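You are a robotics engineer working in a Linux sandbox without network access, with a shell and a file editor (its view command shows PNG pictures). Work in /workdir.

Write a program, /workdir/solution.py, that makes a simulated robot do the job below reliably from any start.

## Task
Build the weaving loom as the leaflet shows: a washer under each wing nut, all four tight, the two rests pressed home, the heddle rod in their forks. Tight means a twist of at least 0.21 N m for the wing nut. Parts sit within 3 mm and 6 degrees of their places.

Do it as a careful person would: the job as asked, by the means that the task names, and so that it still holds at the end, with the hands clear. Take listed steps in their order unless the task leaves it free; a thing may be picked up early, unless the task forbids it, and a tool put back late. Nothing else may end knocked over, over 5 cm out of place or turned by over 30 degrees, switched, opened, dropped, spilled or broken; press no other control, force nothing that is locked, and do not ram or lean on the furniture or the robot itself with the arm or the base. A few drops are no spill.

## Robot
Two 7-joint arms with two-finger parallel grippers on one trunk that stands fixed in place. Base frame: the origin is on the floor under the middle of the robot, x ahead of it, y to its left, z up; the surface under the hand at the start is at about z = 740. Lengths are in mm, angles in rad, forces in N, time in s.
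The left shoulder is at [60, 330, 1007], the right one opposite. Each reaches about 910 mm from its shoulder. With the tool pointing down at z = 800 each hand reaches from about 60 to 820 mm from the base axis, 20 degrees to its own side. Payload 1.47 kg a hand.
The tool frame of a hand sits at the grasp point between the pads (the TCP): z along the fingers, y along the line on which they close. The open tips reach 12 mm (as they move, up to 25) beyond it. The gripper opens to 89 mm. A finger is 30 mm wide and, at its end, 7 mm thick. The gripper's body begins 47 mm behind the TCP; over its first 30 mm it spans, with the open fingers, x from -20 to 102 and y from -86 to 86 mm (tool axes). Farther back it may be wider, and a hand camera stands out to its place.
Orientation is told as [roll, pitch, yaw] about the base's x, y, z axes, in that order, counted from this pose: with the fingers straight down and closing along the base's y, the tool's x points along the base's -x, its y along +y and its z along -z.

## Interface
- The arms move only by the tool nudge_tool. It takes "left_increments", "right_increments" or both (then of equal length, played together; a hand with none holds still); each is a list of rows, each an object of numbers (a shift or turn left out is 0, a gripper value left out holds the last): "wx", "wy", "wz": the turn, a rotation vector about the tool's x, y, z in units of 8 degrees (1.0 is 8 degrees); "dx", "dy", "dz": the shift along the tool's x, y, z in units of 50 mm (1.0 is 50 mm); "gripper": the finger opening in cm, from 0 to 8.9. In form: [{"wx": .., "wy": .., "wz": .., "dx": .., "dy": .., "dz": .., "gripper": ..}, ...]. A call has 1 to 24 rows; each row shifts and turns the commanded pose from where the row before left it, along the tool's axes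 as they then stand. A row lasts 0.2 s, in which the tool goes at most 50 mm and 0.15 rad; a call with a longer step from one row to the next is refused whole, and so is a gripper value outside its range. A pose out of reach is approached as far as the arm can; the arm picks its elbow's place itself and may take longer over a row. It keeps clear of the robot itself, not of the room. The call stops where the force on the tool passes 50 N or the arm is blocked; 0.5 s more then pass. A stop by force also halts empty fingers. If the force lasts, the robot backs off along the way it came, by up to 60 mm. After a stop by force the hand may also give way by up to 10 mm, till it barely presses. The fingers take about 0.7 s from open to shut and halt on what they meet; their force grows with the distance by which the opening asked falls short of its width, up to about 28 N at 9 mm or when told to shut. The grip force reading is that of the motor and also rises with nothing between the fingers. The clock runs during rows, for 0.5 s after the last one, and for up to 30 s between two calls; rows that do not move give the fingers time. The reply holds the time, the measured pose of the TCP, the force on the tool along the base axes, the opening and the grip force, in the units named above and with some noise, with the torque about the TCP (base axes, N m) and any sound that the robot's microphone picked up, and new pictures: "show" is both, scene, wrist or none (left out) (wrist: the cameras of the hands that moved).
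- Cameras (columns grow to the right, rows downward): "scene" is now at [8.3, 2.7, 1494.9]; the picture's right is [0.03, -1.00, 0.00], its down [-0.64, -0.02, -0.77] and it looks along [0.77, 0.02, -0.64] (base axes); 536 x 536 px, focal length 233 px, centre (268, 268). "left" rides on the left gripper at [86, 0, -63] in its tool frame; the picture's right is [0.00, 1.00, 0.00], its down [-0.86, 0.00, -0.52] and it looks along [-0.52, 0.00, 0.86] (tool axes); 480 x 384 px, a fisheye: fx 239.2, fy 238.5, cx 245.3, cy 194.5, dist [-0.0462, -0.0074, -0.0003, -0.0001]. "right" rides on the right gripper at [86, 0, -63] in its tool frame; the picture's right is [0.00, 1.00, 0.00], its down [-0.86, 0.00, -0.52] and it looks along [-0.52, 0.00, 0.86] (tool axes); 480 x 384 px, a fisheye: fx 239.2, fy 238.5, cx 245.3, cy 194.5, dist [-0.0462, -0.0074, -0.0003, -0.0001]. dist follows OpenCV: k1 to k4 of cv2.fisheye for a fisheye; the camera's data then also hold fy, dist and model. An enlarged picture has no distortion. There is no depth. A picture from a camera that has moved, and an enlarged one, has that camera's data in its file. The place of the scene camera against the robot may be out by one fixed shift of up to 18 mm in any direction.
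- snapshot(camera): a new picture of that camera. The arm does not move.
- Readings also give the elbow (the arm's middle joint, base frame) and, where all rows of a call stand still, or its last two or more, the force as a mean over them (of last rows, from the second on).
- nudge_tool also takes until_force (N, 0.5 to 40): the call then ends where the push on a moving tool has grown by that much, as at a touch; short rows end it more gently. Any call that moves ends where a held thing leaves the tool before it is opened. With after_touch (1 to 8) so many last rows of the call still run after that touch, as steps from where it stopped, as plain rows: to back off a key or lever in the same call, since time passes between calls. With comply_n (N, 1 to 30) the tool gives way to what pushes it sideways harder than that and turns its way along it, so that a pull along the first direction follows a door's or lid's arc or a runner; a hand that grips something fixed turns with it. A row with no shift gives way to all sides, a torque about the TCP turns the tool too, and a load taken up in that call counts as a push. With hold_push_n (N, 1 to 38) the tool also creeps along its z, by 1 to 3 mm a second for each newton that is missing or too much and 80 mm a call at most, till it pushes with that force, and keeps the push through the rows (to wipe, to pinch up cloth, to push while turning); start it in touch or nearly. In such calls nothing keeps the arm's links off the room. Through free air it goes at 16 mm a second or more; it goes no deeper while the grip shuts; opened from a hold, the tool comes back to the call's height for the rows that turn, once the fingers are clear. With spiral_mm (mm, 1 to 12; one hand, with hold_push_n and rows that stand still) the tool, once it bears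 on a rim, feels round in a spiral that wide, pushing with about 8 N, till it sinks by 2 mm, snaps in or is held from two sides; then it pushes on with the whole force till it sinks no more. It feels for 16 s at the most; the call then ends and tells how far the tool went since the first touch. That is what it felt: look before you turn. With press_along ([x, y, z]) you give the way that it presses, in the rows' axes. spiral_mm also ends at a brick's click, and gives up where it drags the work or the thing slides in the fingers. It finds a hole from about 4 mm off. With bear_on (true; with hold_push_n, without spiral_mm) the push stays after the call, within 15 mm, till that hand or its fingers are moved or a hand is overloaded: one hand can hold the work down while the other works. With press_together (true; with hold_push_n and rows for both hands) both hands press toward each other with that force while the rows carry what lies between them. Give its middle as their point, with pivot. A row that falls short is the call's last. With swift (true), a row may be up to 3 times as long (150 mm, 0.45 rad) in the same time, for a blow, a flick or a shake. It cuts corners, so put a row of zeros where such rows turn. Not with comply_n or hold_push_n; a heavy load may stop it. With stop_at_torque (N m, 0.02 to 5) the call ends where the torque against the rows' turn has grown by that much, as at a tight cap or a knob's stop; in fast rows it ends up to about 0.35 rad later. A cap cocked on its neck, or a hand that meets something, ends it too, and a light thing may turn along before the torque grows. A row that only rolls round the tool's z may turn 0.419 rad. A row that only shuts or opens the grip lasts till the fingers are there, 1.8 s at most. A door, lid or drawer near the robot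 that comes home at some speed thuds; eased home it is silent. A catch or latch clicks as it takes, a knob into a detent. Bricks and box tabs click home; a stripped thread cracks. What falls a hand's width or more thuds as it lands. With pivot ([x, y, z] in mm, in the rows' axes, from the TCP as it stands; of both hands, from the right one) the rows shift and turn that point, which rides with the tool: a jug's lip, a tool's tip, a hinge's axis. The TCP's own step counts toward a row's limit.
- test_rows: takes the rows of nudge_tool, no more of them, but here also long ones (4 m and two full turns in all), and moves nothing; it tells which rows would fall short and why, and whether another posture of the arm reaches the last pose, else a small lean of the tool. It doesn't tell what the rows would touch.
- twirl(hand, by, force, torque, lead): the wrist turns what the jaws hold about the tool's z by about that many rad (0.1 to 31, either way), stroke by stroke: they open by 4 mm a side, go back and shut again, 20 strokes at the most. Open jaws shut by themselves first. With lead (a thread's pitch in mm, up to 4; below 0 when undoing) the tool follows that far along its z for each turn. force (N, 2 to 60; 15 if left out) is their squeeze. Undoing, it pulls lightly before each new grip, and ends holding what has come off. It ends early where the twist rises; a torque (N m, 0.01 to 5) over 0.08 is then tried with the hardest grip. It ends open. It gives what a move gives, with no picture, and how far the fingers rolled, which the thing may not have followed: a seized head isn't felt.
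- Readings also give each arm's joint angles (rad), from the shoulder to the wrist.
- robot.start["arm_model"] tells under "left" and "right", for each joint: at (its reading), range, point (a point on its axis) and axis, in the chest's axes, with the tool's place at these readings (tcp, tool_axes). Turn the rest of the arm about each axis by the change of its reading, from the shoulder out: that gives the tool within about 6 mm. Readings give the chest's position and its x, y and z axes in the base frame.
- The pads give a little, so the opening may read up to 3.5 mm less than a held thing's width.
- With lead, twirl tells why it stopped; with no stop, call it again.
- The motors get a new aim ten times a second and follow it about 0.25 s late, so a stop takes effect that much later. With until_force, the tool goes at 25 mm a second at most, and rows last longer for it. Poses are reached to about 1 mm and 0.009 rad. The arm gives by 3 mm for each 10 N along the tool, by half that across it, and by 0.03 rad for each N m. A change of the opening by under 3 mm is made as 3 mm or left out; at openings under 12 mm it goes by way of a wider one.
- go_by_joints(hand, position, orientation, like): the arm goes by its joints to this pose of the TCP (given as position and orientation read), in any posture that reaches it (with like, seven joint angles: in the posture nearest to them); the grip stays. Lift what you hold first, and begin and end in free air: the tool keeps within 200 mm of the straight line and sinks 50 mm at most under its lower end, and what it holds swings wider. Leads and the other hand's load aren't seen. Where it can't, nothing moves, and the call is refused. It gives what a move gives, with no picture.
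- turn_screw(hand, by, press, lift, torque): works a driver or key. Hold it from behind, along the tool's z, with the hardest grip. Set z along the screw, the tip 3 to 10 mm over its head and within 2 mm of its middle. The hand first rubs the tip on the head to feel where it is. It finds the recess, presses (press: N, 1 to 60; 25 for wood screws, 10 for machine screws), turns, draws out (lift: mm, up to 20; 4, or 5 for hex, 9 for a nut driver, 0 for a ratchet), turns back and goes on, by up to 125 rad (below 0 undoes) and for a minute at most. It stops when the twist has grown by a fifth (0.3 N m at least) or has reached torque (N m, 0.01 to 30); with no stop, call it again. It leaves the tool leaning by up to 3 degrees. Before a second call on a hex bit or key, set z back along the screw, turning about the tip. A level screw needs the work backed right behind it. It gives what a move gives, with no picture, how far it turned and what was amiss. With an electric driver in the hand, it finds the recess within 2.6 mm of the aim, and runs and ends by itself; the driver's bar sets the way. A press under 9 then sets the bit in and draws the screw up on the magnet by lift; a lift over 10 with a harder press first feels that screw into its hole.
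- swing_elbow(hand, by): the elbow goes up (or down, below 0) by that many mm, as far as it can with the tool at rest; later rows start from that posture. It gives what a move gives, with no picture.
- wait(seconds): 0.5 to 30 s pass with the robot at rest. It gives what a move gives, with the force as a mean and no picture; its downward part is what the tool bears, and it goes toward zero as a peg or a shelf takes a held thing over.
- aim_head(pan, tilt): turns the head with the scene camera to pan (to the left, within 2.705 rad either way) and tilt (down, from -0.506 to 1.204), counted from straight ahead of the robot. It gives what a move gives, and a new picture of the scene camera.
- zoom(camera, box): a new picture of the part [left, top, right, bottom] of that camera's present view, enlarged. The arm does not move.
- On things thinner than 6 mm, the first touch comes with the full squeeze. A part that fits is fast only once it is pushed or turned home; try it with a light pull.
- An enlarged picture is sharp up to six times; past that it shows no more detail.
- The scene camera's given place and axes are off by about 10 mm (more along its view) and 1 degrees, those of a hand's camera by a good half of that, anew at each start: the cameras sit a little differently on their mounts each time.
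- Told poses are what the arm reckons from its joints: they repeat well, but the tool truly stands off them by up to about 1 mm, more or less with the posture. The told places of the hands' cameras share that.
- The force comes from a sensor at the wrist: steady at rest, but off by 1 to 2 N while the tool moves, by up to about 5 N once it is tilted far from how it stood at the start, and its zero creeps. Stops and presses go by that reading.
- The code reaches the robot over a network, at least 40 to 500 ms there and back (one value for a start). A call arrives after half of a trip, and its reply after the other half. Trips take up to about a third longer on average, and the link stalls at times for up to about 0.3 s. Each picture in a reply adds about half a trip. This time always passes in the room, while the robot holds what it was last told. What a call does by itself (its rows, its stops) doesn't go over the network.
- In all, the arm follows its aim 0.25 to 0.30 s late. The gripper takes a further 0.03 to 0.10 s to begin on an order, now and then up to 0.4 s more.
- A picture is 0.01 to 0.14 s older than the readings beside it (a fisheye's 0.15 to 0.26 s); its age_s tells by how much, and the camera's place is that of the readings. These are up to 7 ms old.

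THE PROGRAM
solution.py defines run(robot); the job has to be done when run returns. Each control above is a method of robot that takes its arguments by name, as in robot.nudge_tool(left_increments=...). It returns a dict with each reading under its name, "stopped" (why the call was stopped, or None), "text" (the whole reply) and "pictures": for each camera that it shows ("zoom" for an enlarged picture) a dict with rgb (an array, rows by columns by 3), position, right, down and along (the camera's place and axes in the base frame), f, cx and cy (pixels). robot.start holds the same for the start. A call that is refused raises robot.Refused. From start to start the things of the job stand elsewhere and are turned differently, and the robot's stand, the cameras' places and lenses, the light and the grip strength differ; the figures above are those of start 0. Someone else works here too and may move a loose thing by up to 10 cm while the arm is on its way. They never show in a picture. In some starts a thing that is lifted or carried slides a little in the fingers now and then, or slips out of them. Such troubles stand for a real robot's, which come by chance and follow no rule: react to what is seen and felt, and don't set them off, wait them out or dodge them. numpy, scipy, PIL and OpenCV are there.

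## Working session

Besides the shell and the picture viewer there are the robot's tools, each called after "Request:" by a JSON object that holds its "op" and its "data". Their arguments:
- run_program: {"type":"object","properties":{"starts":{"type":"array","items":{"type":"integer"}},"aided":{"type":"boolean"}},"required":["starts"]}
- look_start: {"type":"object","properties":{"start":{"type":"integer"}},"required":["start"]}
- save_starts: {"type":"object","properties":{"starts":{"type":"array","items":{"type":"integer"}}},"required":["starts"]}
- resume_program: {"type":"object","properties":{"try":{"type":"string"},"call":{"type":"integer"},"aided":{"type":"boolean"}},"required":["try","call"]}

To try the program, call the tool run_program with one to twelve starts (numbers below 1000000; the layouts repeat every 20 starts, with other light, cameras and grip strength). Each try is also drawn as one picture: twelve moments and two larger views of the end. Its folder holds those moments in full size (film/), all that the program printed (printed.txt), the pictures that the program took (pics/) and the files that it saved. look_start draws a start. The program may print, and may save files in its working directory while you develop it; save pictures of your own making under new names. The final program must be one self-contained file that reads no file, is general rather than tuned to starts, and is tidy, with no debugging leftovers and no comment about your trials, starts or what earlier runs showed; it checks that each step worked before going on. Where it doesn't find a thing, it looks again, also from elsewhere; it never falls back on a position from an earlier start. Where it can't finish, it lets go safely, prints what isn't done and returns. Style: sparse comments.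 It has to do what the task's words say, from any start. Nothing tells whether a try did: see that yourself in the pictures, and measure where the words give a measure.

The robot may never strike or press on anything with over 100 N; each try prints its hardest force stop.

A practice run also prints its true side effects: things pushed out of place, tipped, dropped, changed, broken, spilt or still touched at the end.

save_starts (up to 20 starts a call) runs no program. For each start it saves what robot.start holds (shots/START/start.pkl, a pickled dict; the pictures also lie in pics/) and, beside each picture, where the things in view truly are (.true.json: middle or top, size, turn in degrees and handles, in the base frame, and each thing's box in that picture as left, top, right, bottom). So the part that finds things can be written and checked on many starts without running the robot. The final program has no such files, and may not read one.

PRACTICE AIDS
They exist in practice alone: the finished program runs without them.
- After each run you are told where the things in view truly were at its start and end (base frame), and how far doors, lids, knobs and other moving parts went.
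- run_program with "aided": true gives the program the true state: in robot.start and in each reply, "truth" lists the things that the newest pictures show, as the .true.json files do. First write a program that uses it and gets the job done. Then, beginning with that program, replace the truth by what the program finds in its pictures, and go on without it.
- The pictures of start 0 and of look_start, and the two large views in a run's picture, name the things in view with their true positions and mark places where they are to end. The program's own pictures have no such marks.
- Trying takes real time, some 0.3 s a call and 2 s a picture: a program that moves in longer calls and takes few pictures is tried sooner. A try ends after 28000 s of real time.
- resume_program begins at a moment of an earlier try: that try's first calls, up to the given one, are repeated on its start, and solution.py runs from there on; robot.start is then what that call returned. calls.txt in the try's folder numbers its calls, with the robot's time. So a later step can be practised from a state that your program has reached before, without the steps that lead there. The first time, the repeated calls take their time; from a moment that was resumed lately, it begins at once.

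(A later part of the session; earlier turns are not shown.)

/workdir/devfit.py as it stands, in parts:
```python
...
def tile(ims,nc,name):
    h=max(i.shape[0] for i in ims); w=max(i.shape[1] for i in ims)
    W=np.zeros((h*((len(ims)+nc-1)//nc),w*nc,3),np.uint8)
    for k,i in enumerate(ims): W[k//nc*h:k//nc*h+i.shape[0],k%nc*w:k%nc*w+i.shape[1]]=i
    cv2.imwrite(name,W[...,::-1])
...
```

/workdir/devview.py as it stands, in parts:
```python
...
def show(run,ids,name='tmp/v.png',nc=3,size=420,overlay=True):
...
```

```bash
cd /workdir && for n in 127 128; do ./lg 016_start$n 60 | sed '/SAVED studied/,$d' | grep "inspect\|TROUBLE" | cut -c1-130; done; cat > t_show.py <<'EOF'
from devview import *
ims=[]
for a in sys.argv[2:]:
    run,ids=a.split(':'); ids=eval('['+ids+']'); show('runs/'+run,ids,'tmp/w.png',nc=len(ids),size=320)
    im=cv2.imread('tmp/w.png')[...,::-1]; ims+=[im[:,320*k:320*k+320] for k in range(len(ids))]
tile(ims,int(sys.argv[1]),'tmp/v.png')
EOF
python3 t_show.py 4 016_start120:31,28 016_start123:31 016_start121:30 016_start127:28,29,30,31 016_start128:28,29,30,31
```

```text
 89.4 #51 inspect v28 r <wing nut [ 736.8 -189.4 758. ] yaw 54.4 tilt 116.3> d [-0.1 3.5 -0.2 1.6 -0.8 21.9] met 0.77
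 89.4 #52 inspect v29 r <wing nut [ 713. -231.9 757.9] yaw 94.2 tilt 116.0> d [ 0.1 0.9 -0.5 1.6 -0.8 2.4] met 0.75
 89.4 #53 inspect v30 r <wing nut [ 749.6 -108.4 756.5] yaw 149.2 tilt 101.1> d [-0.3 0.1 -0.9 -1.6 2.1 6.1] met 0.61
 99.8 #57 inspect v31 r <wing nut [ 671.7 -278.7 747.3] yaw 80.6 tilt 88.9> d [-0.5 0.3 -0.5 2.8 4.4 -0.6] met 0.74
 99.8 #58 inspect v32 r <rest [ 605.3 -235.2 766.9] yaw -174.4 tilt 84.3> d [ 0. 0. 0. 0. -0. 0.] met 0.09
 99.8 #58 TROUBLE a rest is not where it was
 107.5 #62 inspect v33 r <rest [ 605.3 -235.2 766.9] yaw -174.4 tilt 84.3> d [ 0. 0. 0. 0. -0. 0.] met 0.09
 107.5 #62 TROUBLE a rest is not where it was
 111.1 #64 inspect v34 r <rest [ 602.4 -265.2 764.1] yaw -21.7 tilt 127.5> d [ 0. 0. 0. 0. -0. 0.] met 0.39
 111.1 #64 TROUBLE a rest is not where it was
 74.5 #51 inspect v28 r <wing nut [ 607.3 -377.7 758. ] yaw 171.4 tilt 116.1> d [-0.2 0.3 1.1 -6. -3.7 12.6] met 0.84
 74.5 #52 inspect v29 r <wing nut [ 688.1 -330.4 756.1] yaw -73.4 tilt 98.3> d [ 0.4 -0.8 -0. -66.1 -1.1 66.2] met 0.61
 74.5 #53 inspect v30 r <rest [ 708.4 -377.2 758.2] yaw 132.7 tilt 91.7> d [-0.7 -0.8 0.3 -2.3 -0.3 -0.2] met 0.55
 74.5 #54 inspect v31 r <rest [ 660.5 -356.9 747.4] yaw -95.1 tilt 2.4> d [ 0. 0. 0. -0. -0. 0.] met 0.29
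 74.5 #54 TROUBLE a rest is not where it was
 83.9 #58 inspect v32 r <wing nut [ 513.1 -437. 747.2] yaw 38.9 tilt 89.6> d [-0.9 0.1 -0.1 3.6 2.7 1.5] met 0.81
 91.5 #62 inspect v33 r <wing nut [ 738.8 -348.4 758. ] yaw -23.9 tilt 116.2> d [ 0. -0.1 -0. -1.3 0.2 -1.6] met 0.74
 96.3 #66 inspect v34 r <rest [ 660.5 -356.9 747.4] yaw -95.1 tilt 2.4> d [ 0. 0. 0. -0. -0. 0.] met 0.12
 96.3 #66 TROUBLE a rest is not where it was
```

View /workdir/tmp/v.png

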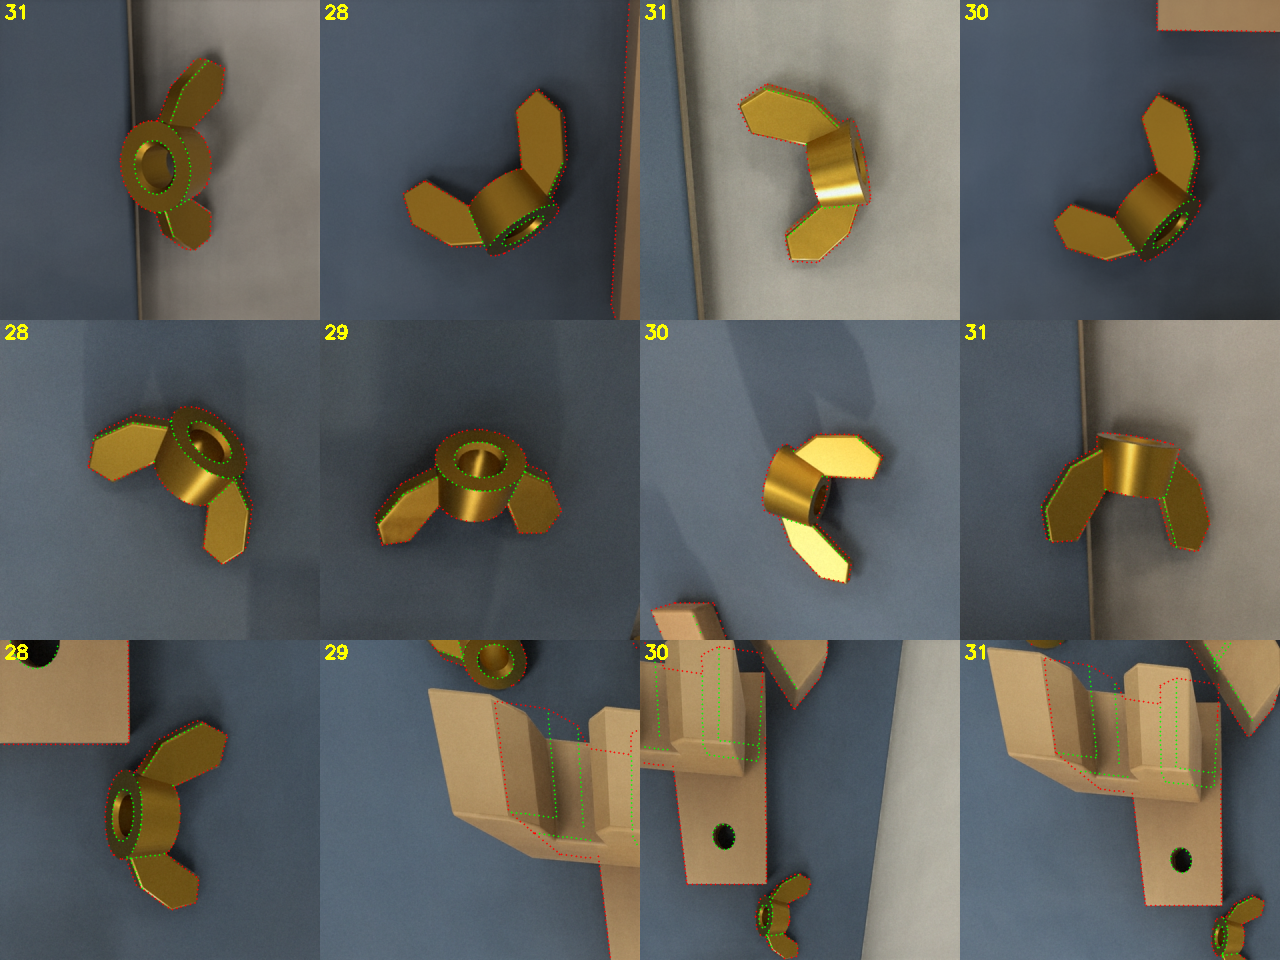

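```bash
cd /workdir && ls && wc -l *.py
```

```text
__pycache__
base.py
bench.py
build.sh
cal1.py
cal2.py
cal3.py
cal4.py
cal5.py
dev.py
devfit.py
devview.py
fing.py
fit_nut.py
fit_rest.py
geom.py
hand.py
job.py
kin.py
lg
mk.sh
mont.py
parts.py
pics
plan.py
prog.py
runs
see.py
shots
showlog.py
solution.py
start0
t_arm.py
t_cal.py
t_col.py
t_det.py
t_mos.py
t_nut.py
t_plan.py
t_ref.py
t_show.py
tmp
work.py
    63 base.py
   159 bench.py
    25 cal1.py
    25 cal2.py
    16 cal3.py
    26 cal4.py
    27 cal5.py
   118 dev.py
    71 devfit.py
    25 devview.py
    24 fing.py
    33 fit_nut.py
    37 fit_rest.py
   309 geom.py
   269 hand.py
   258 job.py
    23 kin.py
    18 mont.py
   114 parts.py
   184 plan.py
    66 prog.py
   139 see.py
    14 showlog.py
  1798 solution.py
    18 t_arm.py
    22 t_cal.py
    34 t_col.py
    45 t_det.py
    30 t_mos.py
    15 t_nut.py
    24 t_plan.py
    14 t_ref.py
     6 t_show.py
   189 work.py
  4238 total
```

```bash
cd /workdir && cat geom.py parts.py hand.py
```

```text
from copy import copy
import numpy as np
import cv2
from scipy.spatial import ConvexHull
from scipy.spatial.transform import Rotation as Rot

UP = np.array([0.0, 0.0, 1.0])


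class Trouble(Exception):
    pass


def unit(v):
    v = np.asarray(v, float)
    return v / (np.linalg.norm(v, axis=-1, keepdims=True) + 1e-12)


def turn(vec):
    return Rot.from_rotvec(vec).as_matrix()


def rz(a):
    return turn([0, 0, a])


def angle_of(R):
    return np.arccos(np.clip((np.trace(R) - 1) / 2, -1, 1))


def frame(R=None, p=(0, 0, 0)):
    T = np.eye(4)
    if R is not None:
        T[:3, :3] = R
    T[:3, 3] = p
    return T


def shifted(T, by):
    return frame(T[:3, :3], T[:3, 3] + by)


def inv(T):
    return frame(T[:3, :3].T, -T[:3, :3].T @ T[:3, 3])


def apply(T, P):
    return np.asarray(P, float) @ T[:3, :3].T + T[:3, 3]


def wrap(a, period=2 * np.pi):
    return (a + period / 2) % period - period / 2


def box(x, y, z):
    return np.array([[a, b, c] for a in x for b in y for c in z], float)


def ring(r, z, x=0.0, y=0.0, n=32):
    a = np.arange(n) * 2 * np.pi / n
    return np.stack([x + r * np.cos(a), y + r * np.sin(a), np.full(n, float(z))], 1)


def lathe(profile, x=0.0, y=0.0, n=32):
    return np.vstack([ring(r, z, x, y, n) for r, z in profile])


def prism(outline_xz, half_y):
    return np.array([[x, s * half_y, z] for x, z in outline_xz for s in (-1, 1)], float)


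class Shape:
    """A union of convex parts, with the rims of its holes as extra edges."""

    def __init__(self, parts, rims=(), tint=None, only=None):
        self.tint, self.only = tint, only
        self.parts = [np.asarray(p, float) for p in parts]
        self.planes, edges, n1, n2, owner = [], [], [], [], []
        first = 0
        for k, p in enumerate(self.parts):
            hull = ConvexHull(p)
            eq = hull.equations
            self.planes.append(eq[np.unique(eq.round(5), axis=0, return_index=True)[1]])
            for f, (tri, near) in enumerate(zip(hull.simplices, hull.neighbors)):
                for c, g in enumerate(near):
                    if g > f and eq[f, :3] @ eq[g, :3] < 0.9999:
                        edges.append(first + np.delete(tri, c))
                        n1.append(eq[f, :3]), n2.append(eq[g, :3]), owner.append(k)
            first += len(p)
        for pts, normal in rims:
            for i in range(len(pts)):
                edges.append([first + i, first + (i + 1) % len(pts)])
                n1.append(normal), n2.append(normal), owner.append(-1)
            first += len(pts)
        self.V = np.vstack(self.parts + [pts for pts, _ in rims])
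        self.E, self.owner = np.array(edges), np.array(owner)
        self.n1, self.n2 = np.array(n1, float), np.array(n2, float)
        self.sharp = ((self.n1 * self.n2).sum(1) < 0.8) | (self.owner < 0)
        self.centres = np.array([p.mean(0) for p in self.parts] + [np.zeros(3)])

    def blocks(self, eye, P, reach=1.0, grow=-0.03):
        """Which of the lines from eye to P, cut off at that share of their length, pass through it."""
        hit = np.zeros(len(P), bool)
        for eq in self.planes:
            start = eq[:, :3] @ eye + eq[:, 3] - grow
            rate = (P - eye) @ eq[:, :3].T
            t = -start / np.where(np.abs(rate) < 1e-9, 1e-9, rate)
            enter = np.where(rate < 0, t, 0).max(1)
            leave = np.where(rate >= 0, t, reach).min(1)
            hit |= enter < np.minimum(leave, reach)
        return hit

    def surface(self, spacing):
        """Points on its sharp edges and over its faces."""
        rng, points = np.random.default_rng(0), [self.V]
        for a, b in self.V[self.E[self.sharp]]:
            points.append(np.linspace(a, b, int(np.linalg.norm(b - a) / spacing * 2) + 2))
        for part in self.parts:
            corners = part[ConvexHull(part).simplices]
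            area = np.linalg.norm(np.cross(corners[:, 1] - corners[:, 0], corners[:, 2] - corners[:, 0]), axis=1) / 2
            faces = rng.choice(len(area), int(area.sum() / spacing ** 2), p=area / area.sum())
            points.append(np.einsum('ni,nij->nj', rng.dirichlet([1, 1, 1], len(faces)), corners[faces]))
        return np.vstack(points)

    def gap(self, P):
        """A lower bound on the distance of each point from it; below 0 inside."""
        return np.min([(P @ eq[:, :3].T + eq[:, 3]).max(1) for eq in self.planes], 0)


class View:
    """A picture with its camera; fix is the camera's true pose in its told frame."""

    def __init__(self, pic, fix=np.eye(4), cast=(0, 0)):
        self.rgb, self.cast = np.asarray(pic['rgb']), cast
        axes = np.stack([pic['right'], pic['down'], pic['along']], 1)
        self.told = frame(Rot.from_matrix(axes).as_matrix(), pic['position'])
        self.T = self.told @ fix
        self.f = np.array([pic['f'], pic.get('fy', pic['f'])])
        self.c = np.array([pic['cx'], pic['cy']]) - 0.5
        self.k = np.asarray(pic['dist']) if pic.get('model') == 'fisheye' else None
        self.size = np.array(self.rgb.shape[1::-1])
        self.smooth = cv2.GaussianBlur(self.rgb.astype(np.float32), (0, 0), 0.8)
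        self.hidden_by = []

    def behind(self, things):
        """The same view, told that these things may hide others."""
        view = copy(self)
        view.hidden_by = self.hidden_by + [(t.kind.shape, t.T) for t in things]
        return view

    def hues(self, uv):
        """Red over green and green over blue at these pixels, as logarithms, less those of the board."""
        return -np.diff(np.log(sample(self.smooth, uv) + 6), axis=-1) - self.cast

    def bend(self, t):
        return t * (1 + sum(k * t ** (2 * i + 2) for i, k in enumerate(self.k)))

    def pixels(self, Q):
        if self.k is None:
            return self.c + self.f * Q[..., :2] / np.maximum(Q[..., 2:], 1e-3)
        r = np.linalg.norm(Q[..., :2], axis=-1, keepdims=True) + 1e-9
        return self.c + self.f * Q[..., :2] / r * self.bend(np.minimum(np.arctan2(r, Q[..., 2:]), 1.5))

    def project(self, P):
        return self.pixels(apply(inv(self.T), P))

    def rays(self, uv):
        q = (np.asarray(uv, float) - self.c) / self.f
        if self.k is not None:
            r = np.linalg.norm(q, axis=-1, keepdims=True) + 1e-9
            t = np.linspace(0, 1.5, 300)
            q = q / r * np.tan(np.interp(r, self.bend(t), t))
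        return unit(np.concatenate([q, np.ones_like(q[..., :1])], -1)) @ self.T[:3, :3].T

    def on_plane(self, uv, z):
        d = self.rays(uv)
        return self.T[:3, 3] + d * (z - self.T[2, 3]) / np.minimum(d[..., 2:], -1e-3)

    def inside(self, uv, margin=2):
        return ((uv > margin) & (uv < self.size - 1 - margin)).all(-1)

    def sees(self, P, grow=1.5):
        ok = self.inside(self.project(P))
        for shape, T in self.hidden_by:
            back = inv(T)
            ok &= ~shape.blocks(apply(back, self.T[:3, 3]), apply(back, P), grow=grow)
        return ok

    def scale(self, P):
        """Pixels per mm at P."""
        q = apply(inv(self.T), P)
        return self.f[0] / (q[2] if self.k is None else np.linalg.norm(q))


def sample(image, uv):
    flat = uv.reshape(-1, 2).astype(np.float32)
    rows = np.zeros((-(-len(flat) // 1024) * 1024, 2), np.float32)
    rows[:len(flat)] = flat
    out = cv2.remap(image, rows.reshape(-1, 1024, 2), None, cv2.INTER_LINEAR, borderMode=cv2.BORDER_REPLICATE)
    return out.reshape(len(rows), -1)[:len(flat)].reshape(uv.shape[:-1] + image.shape[2:])


def edge_points(view, shape, T, step=5.0, creases=True):
    """Points on the edges of the shape that the view shows: edge, share along it, picture normal, on the outline."""
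    eye = apply(inv(T), view.T[:3, 3])
    A, B = shape.V[shape.E[:, 0]], shape.V[shape.E[:, 1]]
    to_eye = unit(eye - A)
    f1, f2 = (shape.n1 * to_eye).sum(1), (shape.n2 * to_eye).sum(1)
    border = (f1 > 0) != (f2 > 0)
    crease = shape.sharp & (np.minimum(f1, f2) > 0.2) & ((shape.owner < 0) | creases)
    e = np.flatnonzero(border | crease)
    length = np.linalg.norm(view.project(apply(T, A[e])) - view.project(apply(T, B[e])), axis=1)
    count = np.minimum(length, 1500) / step
    marks = np.cumsum(count)
    at = np.arange(0.5, marks[-1]) if len(e) else np.zeros(0)
    k = np.searchsorted(marks, at)
    e, t = e[k], 1 - (marks[k] - at) / count[k]
    P = A[e] + t[:, None] * (B[e] - A[e])
    raised = P + (shape.owner[e] < 0)[:, None] * shape.n1[e]
    keep = view.sees(apply(T, P)) & ~shape.blocks(eye, raised)
    e, t, P = e[keep], t[keep], P[keep]
    uv = view.project(apply(T, P))
    along = unit(view.project(apply(T, P + 0.1 * unit(B[e] - A[e]))) - uv)
    normal = np.stack([along[:, 1], -along[:, 0]], 1)
    outward = view.project(apply(T, P + 0.1 * unit(P - shape.centres[shape.owner[e]]))) - uv
    normal *= np.where((normal * outward).sum(1) < 0, -1, 1)[:, None]
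    outline = border[e] & ~shape.blocks(eye, P, reach=3.0)
    keep = np.ones(len(P), bool) if shape.only is None else shape.only(P, outline)
    return e[keep], t[keep], P[keep], uv[keep], normal[keep], outline[keep]


def find_edges(view, uv, normal, outline, reach, tint=None):
    """The offset along each normal to the picture's edge, and that edge's weight."""
    s = np.arange(-reach - 1.5, reach + 1.51, 0.5)
    along = np.stack([-normal[:, 1], normal[:, 0]], 1)
    at = uv[:, None, None] + s[None, :, None, None] * normal[:, None, None] \
        + np.array([-1.5, 0, 1.5])[None, None, :, None] * along[:, None, None]
    colour = sample(view.smooth, at).mean(2)
    slope = np.linalg.norm(colour[:, 2:] - colour[:, :-2], axis=2)
    score = slope / (colour[:, 1:-1].mean(2) + 40)
    if tint is not None:
        level = tint(colour)
        fall = np.pad(level[:, :-4] - level[:, 4:], ((0, 0), (1, 1)), 'edge')
        score = np.where(outline[:, None], score * np.clip(fall / 0.15, 0.02, 1), score)
    s = s[1:-1]
    peak = (slope[:, 1:-1] >= slope[:, :-2]) & (slope[:, 1:-1] > slope[:, 2:])
    best = (np.sqrt(score[:, 1:-1]) * peak * np.exp(-0.5 * (s[1:-1] / reach) ** 2)).argmax(1) + 1
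    i = np.arange(len(uv))
    a, b, c = slope[i, best - 1], slope[i, best], slope[i, best + 1]
    shift = np.clip(0.25 * (a - c) / np.minimum(a - 2 * b + c, -1e-6), -0.5, 0.5)
    weight = np.clip((score[i, best] - 0.02) / 0.1, 0, 1) * peak[i, best - 1]
    return s[best] + shift, weight


def warm(c):
    return np.log((c[..., 0] + 8) / (c[..., 2] + 8))


def dark(c):
    return -np.log(c.mean(-1) + 8)


def nudged(T, x):
    """T shifted by x[:3] (mm) and turned about its own origin by x[3:6] (0.01 rad), both in the outer axes."""
    return frame(turn(np.asarray(x[3:6]) / 100) @ T[:3, :3], T[:3, 3] + x[:3])


def fit(place, spread, reach, step=4.0, rounds=6, plain=False):
    """Fits x, which starts at 0 with that spread, so that the shapes of place(x) meet the pictures' edges.

    place(x) lists (view, shape, pose); a plain fit takes edges of any colour at last.
    Returns x and the share of the edges that were met.
    """
    spread = np.maximum(np.asarray(spread, float), 1e-4)
    x = np.zeros(len(spread))
    met = 0.0
    for done in np.minimum(np.arange(rounds) / max(rounds - 2, 1), 1):
        found, total = [], 0.0
        for k, (view, shape, T) in enumerate(place(x)):
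            P, uv, normal, outline = edge_points(view, shape, T, step)[2:]
            if len(P) < 4:
                continue
            wide = np.clip(reach * view.scale(apply(T, P.mean(0))), 2, 70) ** (1 - done) * 2 ** done
            offset, weight = find_edges(view, uv, normal, outline, wide, None if plain and done > 0.6 else shape.tint)
            share = np.where(outline, 1.0, 0.5)
            found.append((k, P, uv + offset[:, None] * normal, normal, weight * share, np.full(len(P), wide / 4)))
            total += share.sum()
        if not found:
            return x, 0.0
        weight, width = (np.concatenate([f[i] for f in found]) for i in (4, 5))

        def misses(x):
            items = place(x)
            return np.concatenate([((items[k][0].project(apply(items[k][2], P)) - at) * normal).sum(1)
                                   for k, P, at, normal, _, _ in found])

        r, x0 = misses(x), x.copy()
        J = np.stack([(misses(x + 1e-2 * e) - r) / 1e-2 for e in np.eye(len(x))], 1)
        for _ in range(6):
            now = r + J @ (x - x0)
            w = weight / (1 + (now / width) ** 2) / (3 * width) ** 2
            x = x - np.linalg.solve(J.T @ (w[:, None] * J) + np.diag(spread ** -2), J.T @ (w * now) + x / spread ** 2)
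        met = (np.minimum(3 * weight, 1) * np.where(weight > 0, 1, 0) * (np.abs(r + J @ (x - x0)) < 1.3)).sum() / len(weight)
    return x, met


def refine(views, shape, T, spread, reach, **how):
    x, met = fit(lambda x: [(v, shape, nudged(T, x)) for v in views], spread, reach, **how)
    return nudged(T, x), met
from geom import *

TABLE_Z, BOARD_Z = 740.0, 749.0


def tip_depth(opening):
    """How far the finger tips reach beyond the TCP."""
    return np.sqrt(55 ** 2 - (opening / 2 - 8.94) ** 2) - 29.6


def finger_parts(opening):
    def plate(half, end, radius, y0, y1):
        arc = np.linspace(0, np.pi / 2, 5)
        edge = [(s * (half - radius + radius * np.cos(t)), radius * (np.sin(t) - 1) - end) for s in (-1, 1) for t in arc]
        return np.array([[x, y, z] for x, z in edge + [(-half, -38.4), (half, -38.4)] for y in (y0, y1)])

    one = [plate(15.92, 0, 3.84, 2.05, 6.94), plate(14.47, 1.37, 2.26, 0, 2.05), plate(7.83, 7.93, 5.84, 6.94, 13.96)]
    return [(p + [0, opening / 2, tip_depth(opening)]) * [1, s, 1] for p in one for s in (1, -1)]


def finger_shape(opening):
    return Shape(finger_parts(opening), tint=dark, only=lambda P, outline: outline & (P[:, 2] > tip_depth(opening) - 32))


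def hand_boxes(opening):
    """Boxes (x, y and z ranges, tool axes) that hold the hand."""
    half, tip = opening / 2, tip_depth(opening)
    boxes = [((-21, 38), (-48, 48), (-75, -47)), ((-38, 38), (-48, 48), (-150, -75)),
             ((-20, 20), (-46 - 0.45 * opening, 46 + 0.45 * opening), (-80, -42)),
             ((70, 104), (-17, 17), (-88, -47)), ((20, 86), (-8, 8), (-110, -62))]
    for s in (1, -1):
        for x, y, z in ((16, (half, half + 7), (tip - 39, tip)), (8, (half + 7, half + 14), (tip - 39, tip - 8)),
                        (16, (half, half + 24), (-50, tip - 38))):
            boxes.append(((-x, x), tuple(sorted(s * np.array(y))), z))
    return np.array(boxes, float)


BOARD = Shape([box((-180, 180), (-440, 440), (-9, 0))], tint=lambda c: -warm(c))
STRIP_Y = -245.0
FIXTURES = Shape([box((x - 26, x + 26), (-399, -371), (0, 14)) for x in (-105, 5)]
                 + [box((-145, 85), (STRIP_Y - 4.75, STRIP_Y + 4.75), (0, 8))],
                 [(ring(3.6, 14, x + s, -385), UP) for x in (-105, 5) for s in (-12, 12)], warm)

STUD_X, HOLE_X, PEG_X = 118.0, 92.0, 12.0
RAIL_H, BEAM_H, STUD_TOP, WASHER_H = 20.0, 16.0, 48.0, 1.6
ALONG_X = frame(turn([0, np.pi / 2, 0]))
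WING = np.array([(5.2, 0.9), (12.1, 5.2), (15.9, 12.2), (14.5, 17.4), (9.9, 16.9), (5.0, 7.5)])
< truncated lines 357-366 >
...athe([(9.03, 0), (9.03, WASHER_H)], n=24)], [(ring(3.33, WASHER_H, n=24), UP)])
NUT = Shape([lathe([(7.2, 0), (6.05, 8)], n=28), prism(WING, 1.25), prism(WING * [-1, 1], 1.25)],
            [(ring(4.2, 0, n=24), -UP)], tint=warm)
REST = Shape([box((-20, 20), (-8, 8), (0, 23)), prism(PRONG, 8), prism(PRONG * [-1, 1], 8)]
             + [lathe([(2.2, -12), (2.9, -11), (2.9, 0)], x, n=16) for x in (-PEG_X, PEG_X)], tint=warm)
ROD = Shape([apply(ALONG_X, lathe([(r - 0.8, -h), (r, 0.8 - h), (r, h - 0.8), (r - 0.8, h)], n=24))
             for r, h in ((11, 82), (5, 107))], tint=warm)


def ramp(x, low, high):
    return np.clip((x - low) / (high - low), 0, 1)


def brass(h):
    return ramp(h[..., 1] - h[..., 0], 0.2, 0.42)


def light_wood(h):
    return ramp(h.sum(-1), 0.45, 0.65) * ramp(h[..., 1] - h[..., 0], 0, 0.06) * (1 - brass(h))


def dark_wood(h):
    return ramp(h[..., 0], 0.21, 0.32) * ramp(h[..., 0] - h[..., 1], -0.07, -0.01)


class Kind:
    def __init__(self, name, shape, colour, count, spacing):
        self.name, self.shape, self.colour, self.count = name, shape, colour, count
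        self.points = shape.surface(spacing)
        self.size = np.ptp(shape.V, axis=0)
        self.middle = shape.V.min(0) + self.size / 2
        self.radius = np.linalg.norm(shape.V - self.middle, axis=1).max()


rail = Kind('rail', RAIL, light_wood, 2, 4.5)
beam = Kind('beam', BEAM, dark_wood, 2, 4.5)
rod = Kind('heddle rod', ROD, dark_wood, 1, 4.0)
washer = Kind('washer', WASHER, None, 4, 2.5)
nut = Kind('wing nut', NUT, brass, 4, 2.0)
rest = Kind('rest', REST, light_wood, 2, 3.0)
holders = Kind('holders', FIXTURES, light_wood, 1, 3.0)


class Thing:
    def __init__(self, kind, T, built=False):
        self.kind, self.T, self.built = kind, T, built
        self.studied = False

    @property
    def middle(self):
        return apply(self.T, self.kind.middle)

    @property
    def points(self):
        return apply(self.T, self.kind.points)

    def gap(self, P):
        return self.kind.shape.gap(apply(inv(self.T), np.reshape(P, (-1, 3))))
from bench import *

DOWN = np.diag([-1.0, 1.0, -1.0])
LIKED = np.array([0.3, 0.4, 0.0, 1.3, 0.0, 0.9, 0.0])
SEEDS = [LIKED, LIKED + [0, 0, 0, 0.8, 1.5, 0, -2.2], LIKED + [0, 0, 0, 0.8, -1.5, 0, 2.2]]
SWING_Z = BOARD_Z + 105


def pointing(yaw, pitch=0.0):
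    """Tool axes: at yaw 0 the camera is on the far side; pitch leans the hand back from its camera."""
    return rz(yaw + np.pi) @ DOWN @ turn([0, pitch, 0])


def lifted(T, height):
    return shifted(T, height * UP)


class Arm:
    def __init__(self, model, chest):
        self.at, self.range = np.array(model['at']), np.array(model['range'])
        self.point, self.axis = np.array(model['point']) + chest, unit(model['axis'])
        self.tool = frame(Rot.from_matrix(np.transpose(model['tool_axes'])).as_matrix(), np.add(model['tcp'], chest))
        self.shoulder = self.point[0]
        self.wrist = apply(inv(self.tool), self.point[5])
        self.span = 648.9
        self.solved = {}

    def forward(self, q):
        T, points, axes = np.eye(4), [], []
        for R, p, a in zip(turn(self.axis * (q - self.at)[:, None]), self.point, self.axis):
            points.append(T[:3, :3] @ p + T[:3, 3]), axes.append(T[:3, :3] @ a)
            T = T @ frame(R, p - R @ p)
        return T @ self.tool, np.array(points), np.array(axes)

    def slack(self, T):
        """How much farther the arm could stretch at this pose."""
        z = T[..., :3, 2]
        d = T[..., :3, 3] + z * self.wrist[2] - self.shoulder
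        along = (d * z).sum(-1)
        return self.span - np.hypot(along, np.sqrt((d * d).sum(-1) - along ** 2) - np.hypot(*self.wrist[:2]))

    def solve(self, goal, q, liked=None, rounds=50):
        q = np.array(q, float)
        for i in range(rounds):
            T, points, axes = self.forward(q)
            e = np.r_[(goal[:3, 3] - T[:3, 3]) / 300, Rot.from_matrix(goal[:3, :3] @ T[:3, :3].T).as_rotvec()]
            settling = liked is not None and i < rounds // 2
            if not settling and np.linalg.norm(e) < 1e-3:
                return q
            J = np.vstack([np.cross(axes, T[:3, 3] - points).T / 300, axes.T])
            back = J.T @ np.linalg.inv(J @ J.T + 5e-4 * np.eye(6))
            d = back @ e
            if settling:
                d += 0.3 * (np.eye(7) - back @ J) @ (liked - q)
            q = np.clip(q + d / max(1, np.abs(d).max() / 0.4), self.range[:, 0] + 0.05, self.range[:, 1] - 0.05)
        return None

    def comfortable(self, q):
        """Whether the joints have room, and the wrist and elbow stay clear of the table and the trunk."""
        elbow, wrist = self.forward(q)[1][[3, 5]]
        return (np.minimum(q - self.range[:, 0], self.range[:, 1] - q).min() > 0.2 and wrist[2] > TABLE_Z + 125
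                and elbow[2] > TABLE_Z + 250 and np.hypot(*wrist[:2]) > 260 and wrist[0] > 150)

    def posture(self, goal):
        """Comfortable joint angles near the pose, or None."""
        key = tuple(np.r_[goal[:3, 3] / 20, goal[:3, 0] * 12, goal[:3, 2] * 12].round())
        if self.slack(goal) < 5:
            return None
        if key not in self.solved:
            found = (self.solve(goal, seed, LIKED) for seed in SEEDS)
            self.solved[key] = next((q for q in found if q is not None and self.comfortable(q)), None)
        return self.solved[key]


class Hand:
    def __init__(self, robot, state, name):
        self.robot, self.state, self.name = robot, state, name
        self.side = 1 if name == 'left' else -1
        self.arm = Arm(state['arm_model'][name], state['chest position'])
        self.lens = View(state['pictures'][name])
        self.mount = inv(self.pose) @ self.lens.told
        self.fix, self.cast = np.eye(4), np.zeros(2)
        self.aim, self.rested = self.pose, True
        self.load, self.grasp = None, None

    def reading(self, what):
        return np.array(self.state[f'{self.name}_{what}'], float)

    @property
    def pose(self):
        return frame(Rot.from_euler('xyz', self.reading('orientation')).as_matrix() @ DOWN, self.reading('position'))

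    @property
    def opening(self):
        return float(self.reading('gripper_width'))

    @property
    def joints(self):
        return self.reading('joint angles')

    def call(self, control, **args):
        reply = getattr(self.robot, control)(**args)
        self.state.update(reply)
        off = inv(self.aim) @ self.pose
        give = np.linalg.norm(self.reading('wrist_force'))
        if reply['stopped'] or np.linalg.norm(off[:3, 3]) > 2.5 + 0.3 * give or angle_of(off[:3, :3]) > 0.025 + 0.002 * give:
            self.aim = self.pose
        if self.load:
            self.load.T = self.pose @ self.grasp
        self.rested = False
        return reply

    def way(self, start, goal, step):
        """Poses along a straight line, turning evenly."""
        spin = Rot.from_matrix(goal[:3, :3] @ start[:3, :3].T).as_rotvec()
        shift = goal[:3, 3] - start[:3, 3]
        n = int(np.ceil(max(np.linalg.norm(shift) / step, np.linalg.norm(spin) / 0.14, 1e-3)))
        return [frame(turn(spin * s) @ start[:3, :3], start[:3, 3] + shift * s) for s in np.arange(1, n + 1) / n]

    def follow(self, poses, pause=0, openings=None, **how):
        """Plays the poses, then that many still rows, with openings by row; tells why the hand stopped, if it did."""
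        poses = poses + poses[-1:] * pause
        for first in range(0, len(poses), 24):
            rows = []
            for i, T in enumerate(poses[first:first + 24], first):
                d = inv(self.aim) @ T
                values = np.r_[d[:3, 3] / 50, Rot.from_matrix(d[:3, :3]).as_rotvec() / np.radians(8)].round(6)
                rows.append({k: float(v) for k, v in zip(('dx', 'dy', 'dz', 'wx', 'wy', 'wz'), values) if v})
                if i in (openings or {}):
                    rows[-1]['gripper'] = float(np.clip(openings[i], 0, 89)) / 10
                rows[-1] = rows[-1] or {'dz': 0.0}
                self.aim = T
            stopped = self.call('nudge_tool', **{f'{self.name}_increments': rows}, **how)['stopped']
            if stopped:
                return stopped
        self.rested = pause > 1
        return None

    def move(self, *goals, step=40.0, **how):
        poses = [self.aim]
        for goal in goals:
            poses += self.way(poses[-1], goal, step)
        return self.follow(poses[1:], **how)

    def shift(self, by, **how):
        return self.move(shifted(self.aim, by), **how)

    def rolled(self, angle, step=0.41):
        """The poses of a turn about the tool's own axis."""
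        n = int(np.ceil(abs(angle) / step + 1e-6))
        return [self.aim @ frame(rz(angle * s)) for s in np.arange(1, n + 1) / n]

    def settle(self, goal, within=0.35, lever=30.0):
        """Works off what the joints leave short of the pose."""
        for _ in range(4):
            off = goal[:3, :3] @ self.pose[:3, :3].T
            miss = goal[:3, 3] - self.pose[:3, 3]
            if max(np.linalg.norm(miss[:2]), abs(miss[2]) / 2, lever * angle_of(off)) < within:
                break
            self.move(frame(off @ self.aim[:3, :3], self.aim[:3, 3] + miss), pause=1)

    def grip(self, opening):
        self.follow([self.aim], openings={0: opening})
        self.rested = True
        return self.opening

    def rest(self):
        if not self.rested:
            self.follow([self.aim])
            self.rested = True

    def above(self, T, height):
        """The pose so much higher, drawn in as far as the arm's reach asks."""
        T = lifted(T, height)
        while self.arm.slack(T) < 6:
            T = shifted(T, 2 * unit((self.arm.shoulder - T[:3, 3]) * [1, 1, 0.2]))
        return T

    def outline(self):
        """The corners of the hand and its load, in tool axes."""
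        corners = [box(*b) for b in hand_boxes(self.opening)]
        return np.vstack(corners + ([apply(self.grasp, self.load.kind.shape.V)] if self.load else []))

    def jump(self, goal, like):
        reply = self.call('go_by_joints', hand=self.name, position=goal[:3, 3].tolist(), like=like.tolist(),
                          orientation=Rot.from_matrix(goal[:3, :3] @ DOWN).as_euler('xyz').tolist())
        self.aim = self.pose
        return reply['stopped']

    def travel(self, goal, wall=np.inf, like=None, opening=None):
        """Goes up, over by the joints, and down to the pose, keeping on this side of the wall."""
        like = self.arm.posture(goal) if like is None else like
        if like is None:
            raise Trouble(f'the {self.name} hand cannot reach {goal[:3, 3].round()}')
        outline, openings = self.outline(), None if opening is None else {0: opening}
        off = inv(self.aim) @ goal
        if np.linalg.norm(off[:3, 3]) > 50 or angle_of(off[:3, :3]) > 0.35 or np.abs(like - self.joints).max() > 1:
            for back in (0, 50, 100, 150, 200):
                start, end = (self.above(shifted(T, [-min(back, max(T[0, 3] - 400, 0)), 0, 0]),
                                         max(SWING_Z + back / 2 - apply(T, outline)[:, 2].min(), 0)) for T in (self.aim, goal))
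                ends = [self.arm.solve(T, q) for T, q in ((start, self.joints), (end, like))]
                ends = [q if found is None else found for found, q in zip(ends, (self.joints, like))]
                swept = np.vstack([apply(self.arm.forward(q)[0], outline) for q in np.linspace(*ends, 16)])
                if swept[:, 0].max() < wall - 15 and swept[:, 2].min() > SWING_Z - 25:
                    break
            if np.linalg.norm(start[:3, 3] - self.aim[:3, 3]) > 8:
                self.insist(self.move(self.above(self.aim, min(start[2, 3] - self.aim[2, 3], 60)), start))
            self.insist(self.jump(end, ends[1]))
        self.insist(self.move(goal, pause=2, openings=openings))

    def insist(self, stopped):
        if stopped:
            raise Trouble(f'the {self.name} hand was stopped: {stopped}')

    def view(self, picture):
        view = View(picture, self.fix, self.cast)
        view.tool = view.told @ inv(self.mount)
        view.hidden_by = [(Shape([box(*b) for b in hand_boxes(self.opening)[[0, 2, 5, 6, 7, 8, 9, 10]]]), view.tool)]
        return view

    def zoom(self, left, top, right, bottom):
        self.rest()
        reply = self.robot.zoom(camera=self.name, box=[int(left), int(top), int(right), int(bottom)])
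        return self.view(reply['pictures']['zoom'])

    def look(self, points, margin=8.0):
        """An enlarged picture that holds these points with a margin in mm."""
        self.rest()
        self.lens.T = self.pose @ self.mount @ self.fix
        points = np.reshape(points, (-1, 3))
        uv = self.lens.project(points)
        half = np.clip(np.ptp(uv, axis=0).max() / 2 + margin * self.lens.scale(points.mean(0)), 36, 150)
        centre = np.clip((uv.min(0) + uv.max(0)) / 2, half, self.lens.size - half)
        return self.zoom(*(centre - half), *(centre + half))

    def eye_pose(self, target, yaw, height):
        """The upright pose that has the camera so high over the target."""
        R = pointing(yaw)
        return frame(R, target + height * UP - R @ self.mount[:3, 3])

    def study_fingers(self):
        """Finds how the camera sits on its mount from the outlines of the fingers."""
        self.travel(frame(pointing(-self.side * 1.9, 0.85), [370, 400 * self.side, 890]))
        self.fingers = []
        for opening, area in ((89, (120, 134, 370, 384)), (50, (150, 194, 340, 384)), (20, (160, 200, 330, 370))):
            self.grip(opening)
            view = self.zoom(*area)
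            view.hidden_by = []
            self.fingers.append((view, finger_shape(self.opening)))
        tries = []
        for x, y in ((0, 0), (6, 0), (-6, 0), (0, 7), (0, -7)):
            tries.append(self.fit_mount(frame(p=[x, y, 0]), 9))
            if tries[-1][-1] > 0.9:
                break
        self.fix = self.fit_mount(max(tries, key=lambda found: found[-1])[0], 1)[0]

    def fit_mount(self, fix, reach, stands=(), board=np.eye(4)):
        """The camera's mount and the board's pose that best suit the fingers and these sets of views."""
        def place(x):
            to_told = inv(nudged(fix, x))
            items = [(v, shape, v.T @ to_told @ inv(self.mount)) for v, shape in self.fingers]
            for k, views in enumerate(stands):
                error = nudged(views[0].tool, x[9 + 6 * k:]) @ inv(views[0].tool)
                seen = to_told @ inv(views[0].told) @ error @ nudged(board, np.r_[x[6:8], 0, 0, 0, x[8]])
                items += [(v, shape, v.T @ seen) for v in views for shape in (BOARD, FIXTURES)]
            return items

        x, met = fit(place, [8, 8, 8, 1, 1, 1, 8, 8, 2] + [0.5, 0.5, 0.7, 0.12, 0.12, 0.12] * len(stands), reach, rounds=7)
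        return nudged(fix, x), nudged(board, np.r_[x[6:8], 0, 0, 0, x[8]]), met
```

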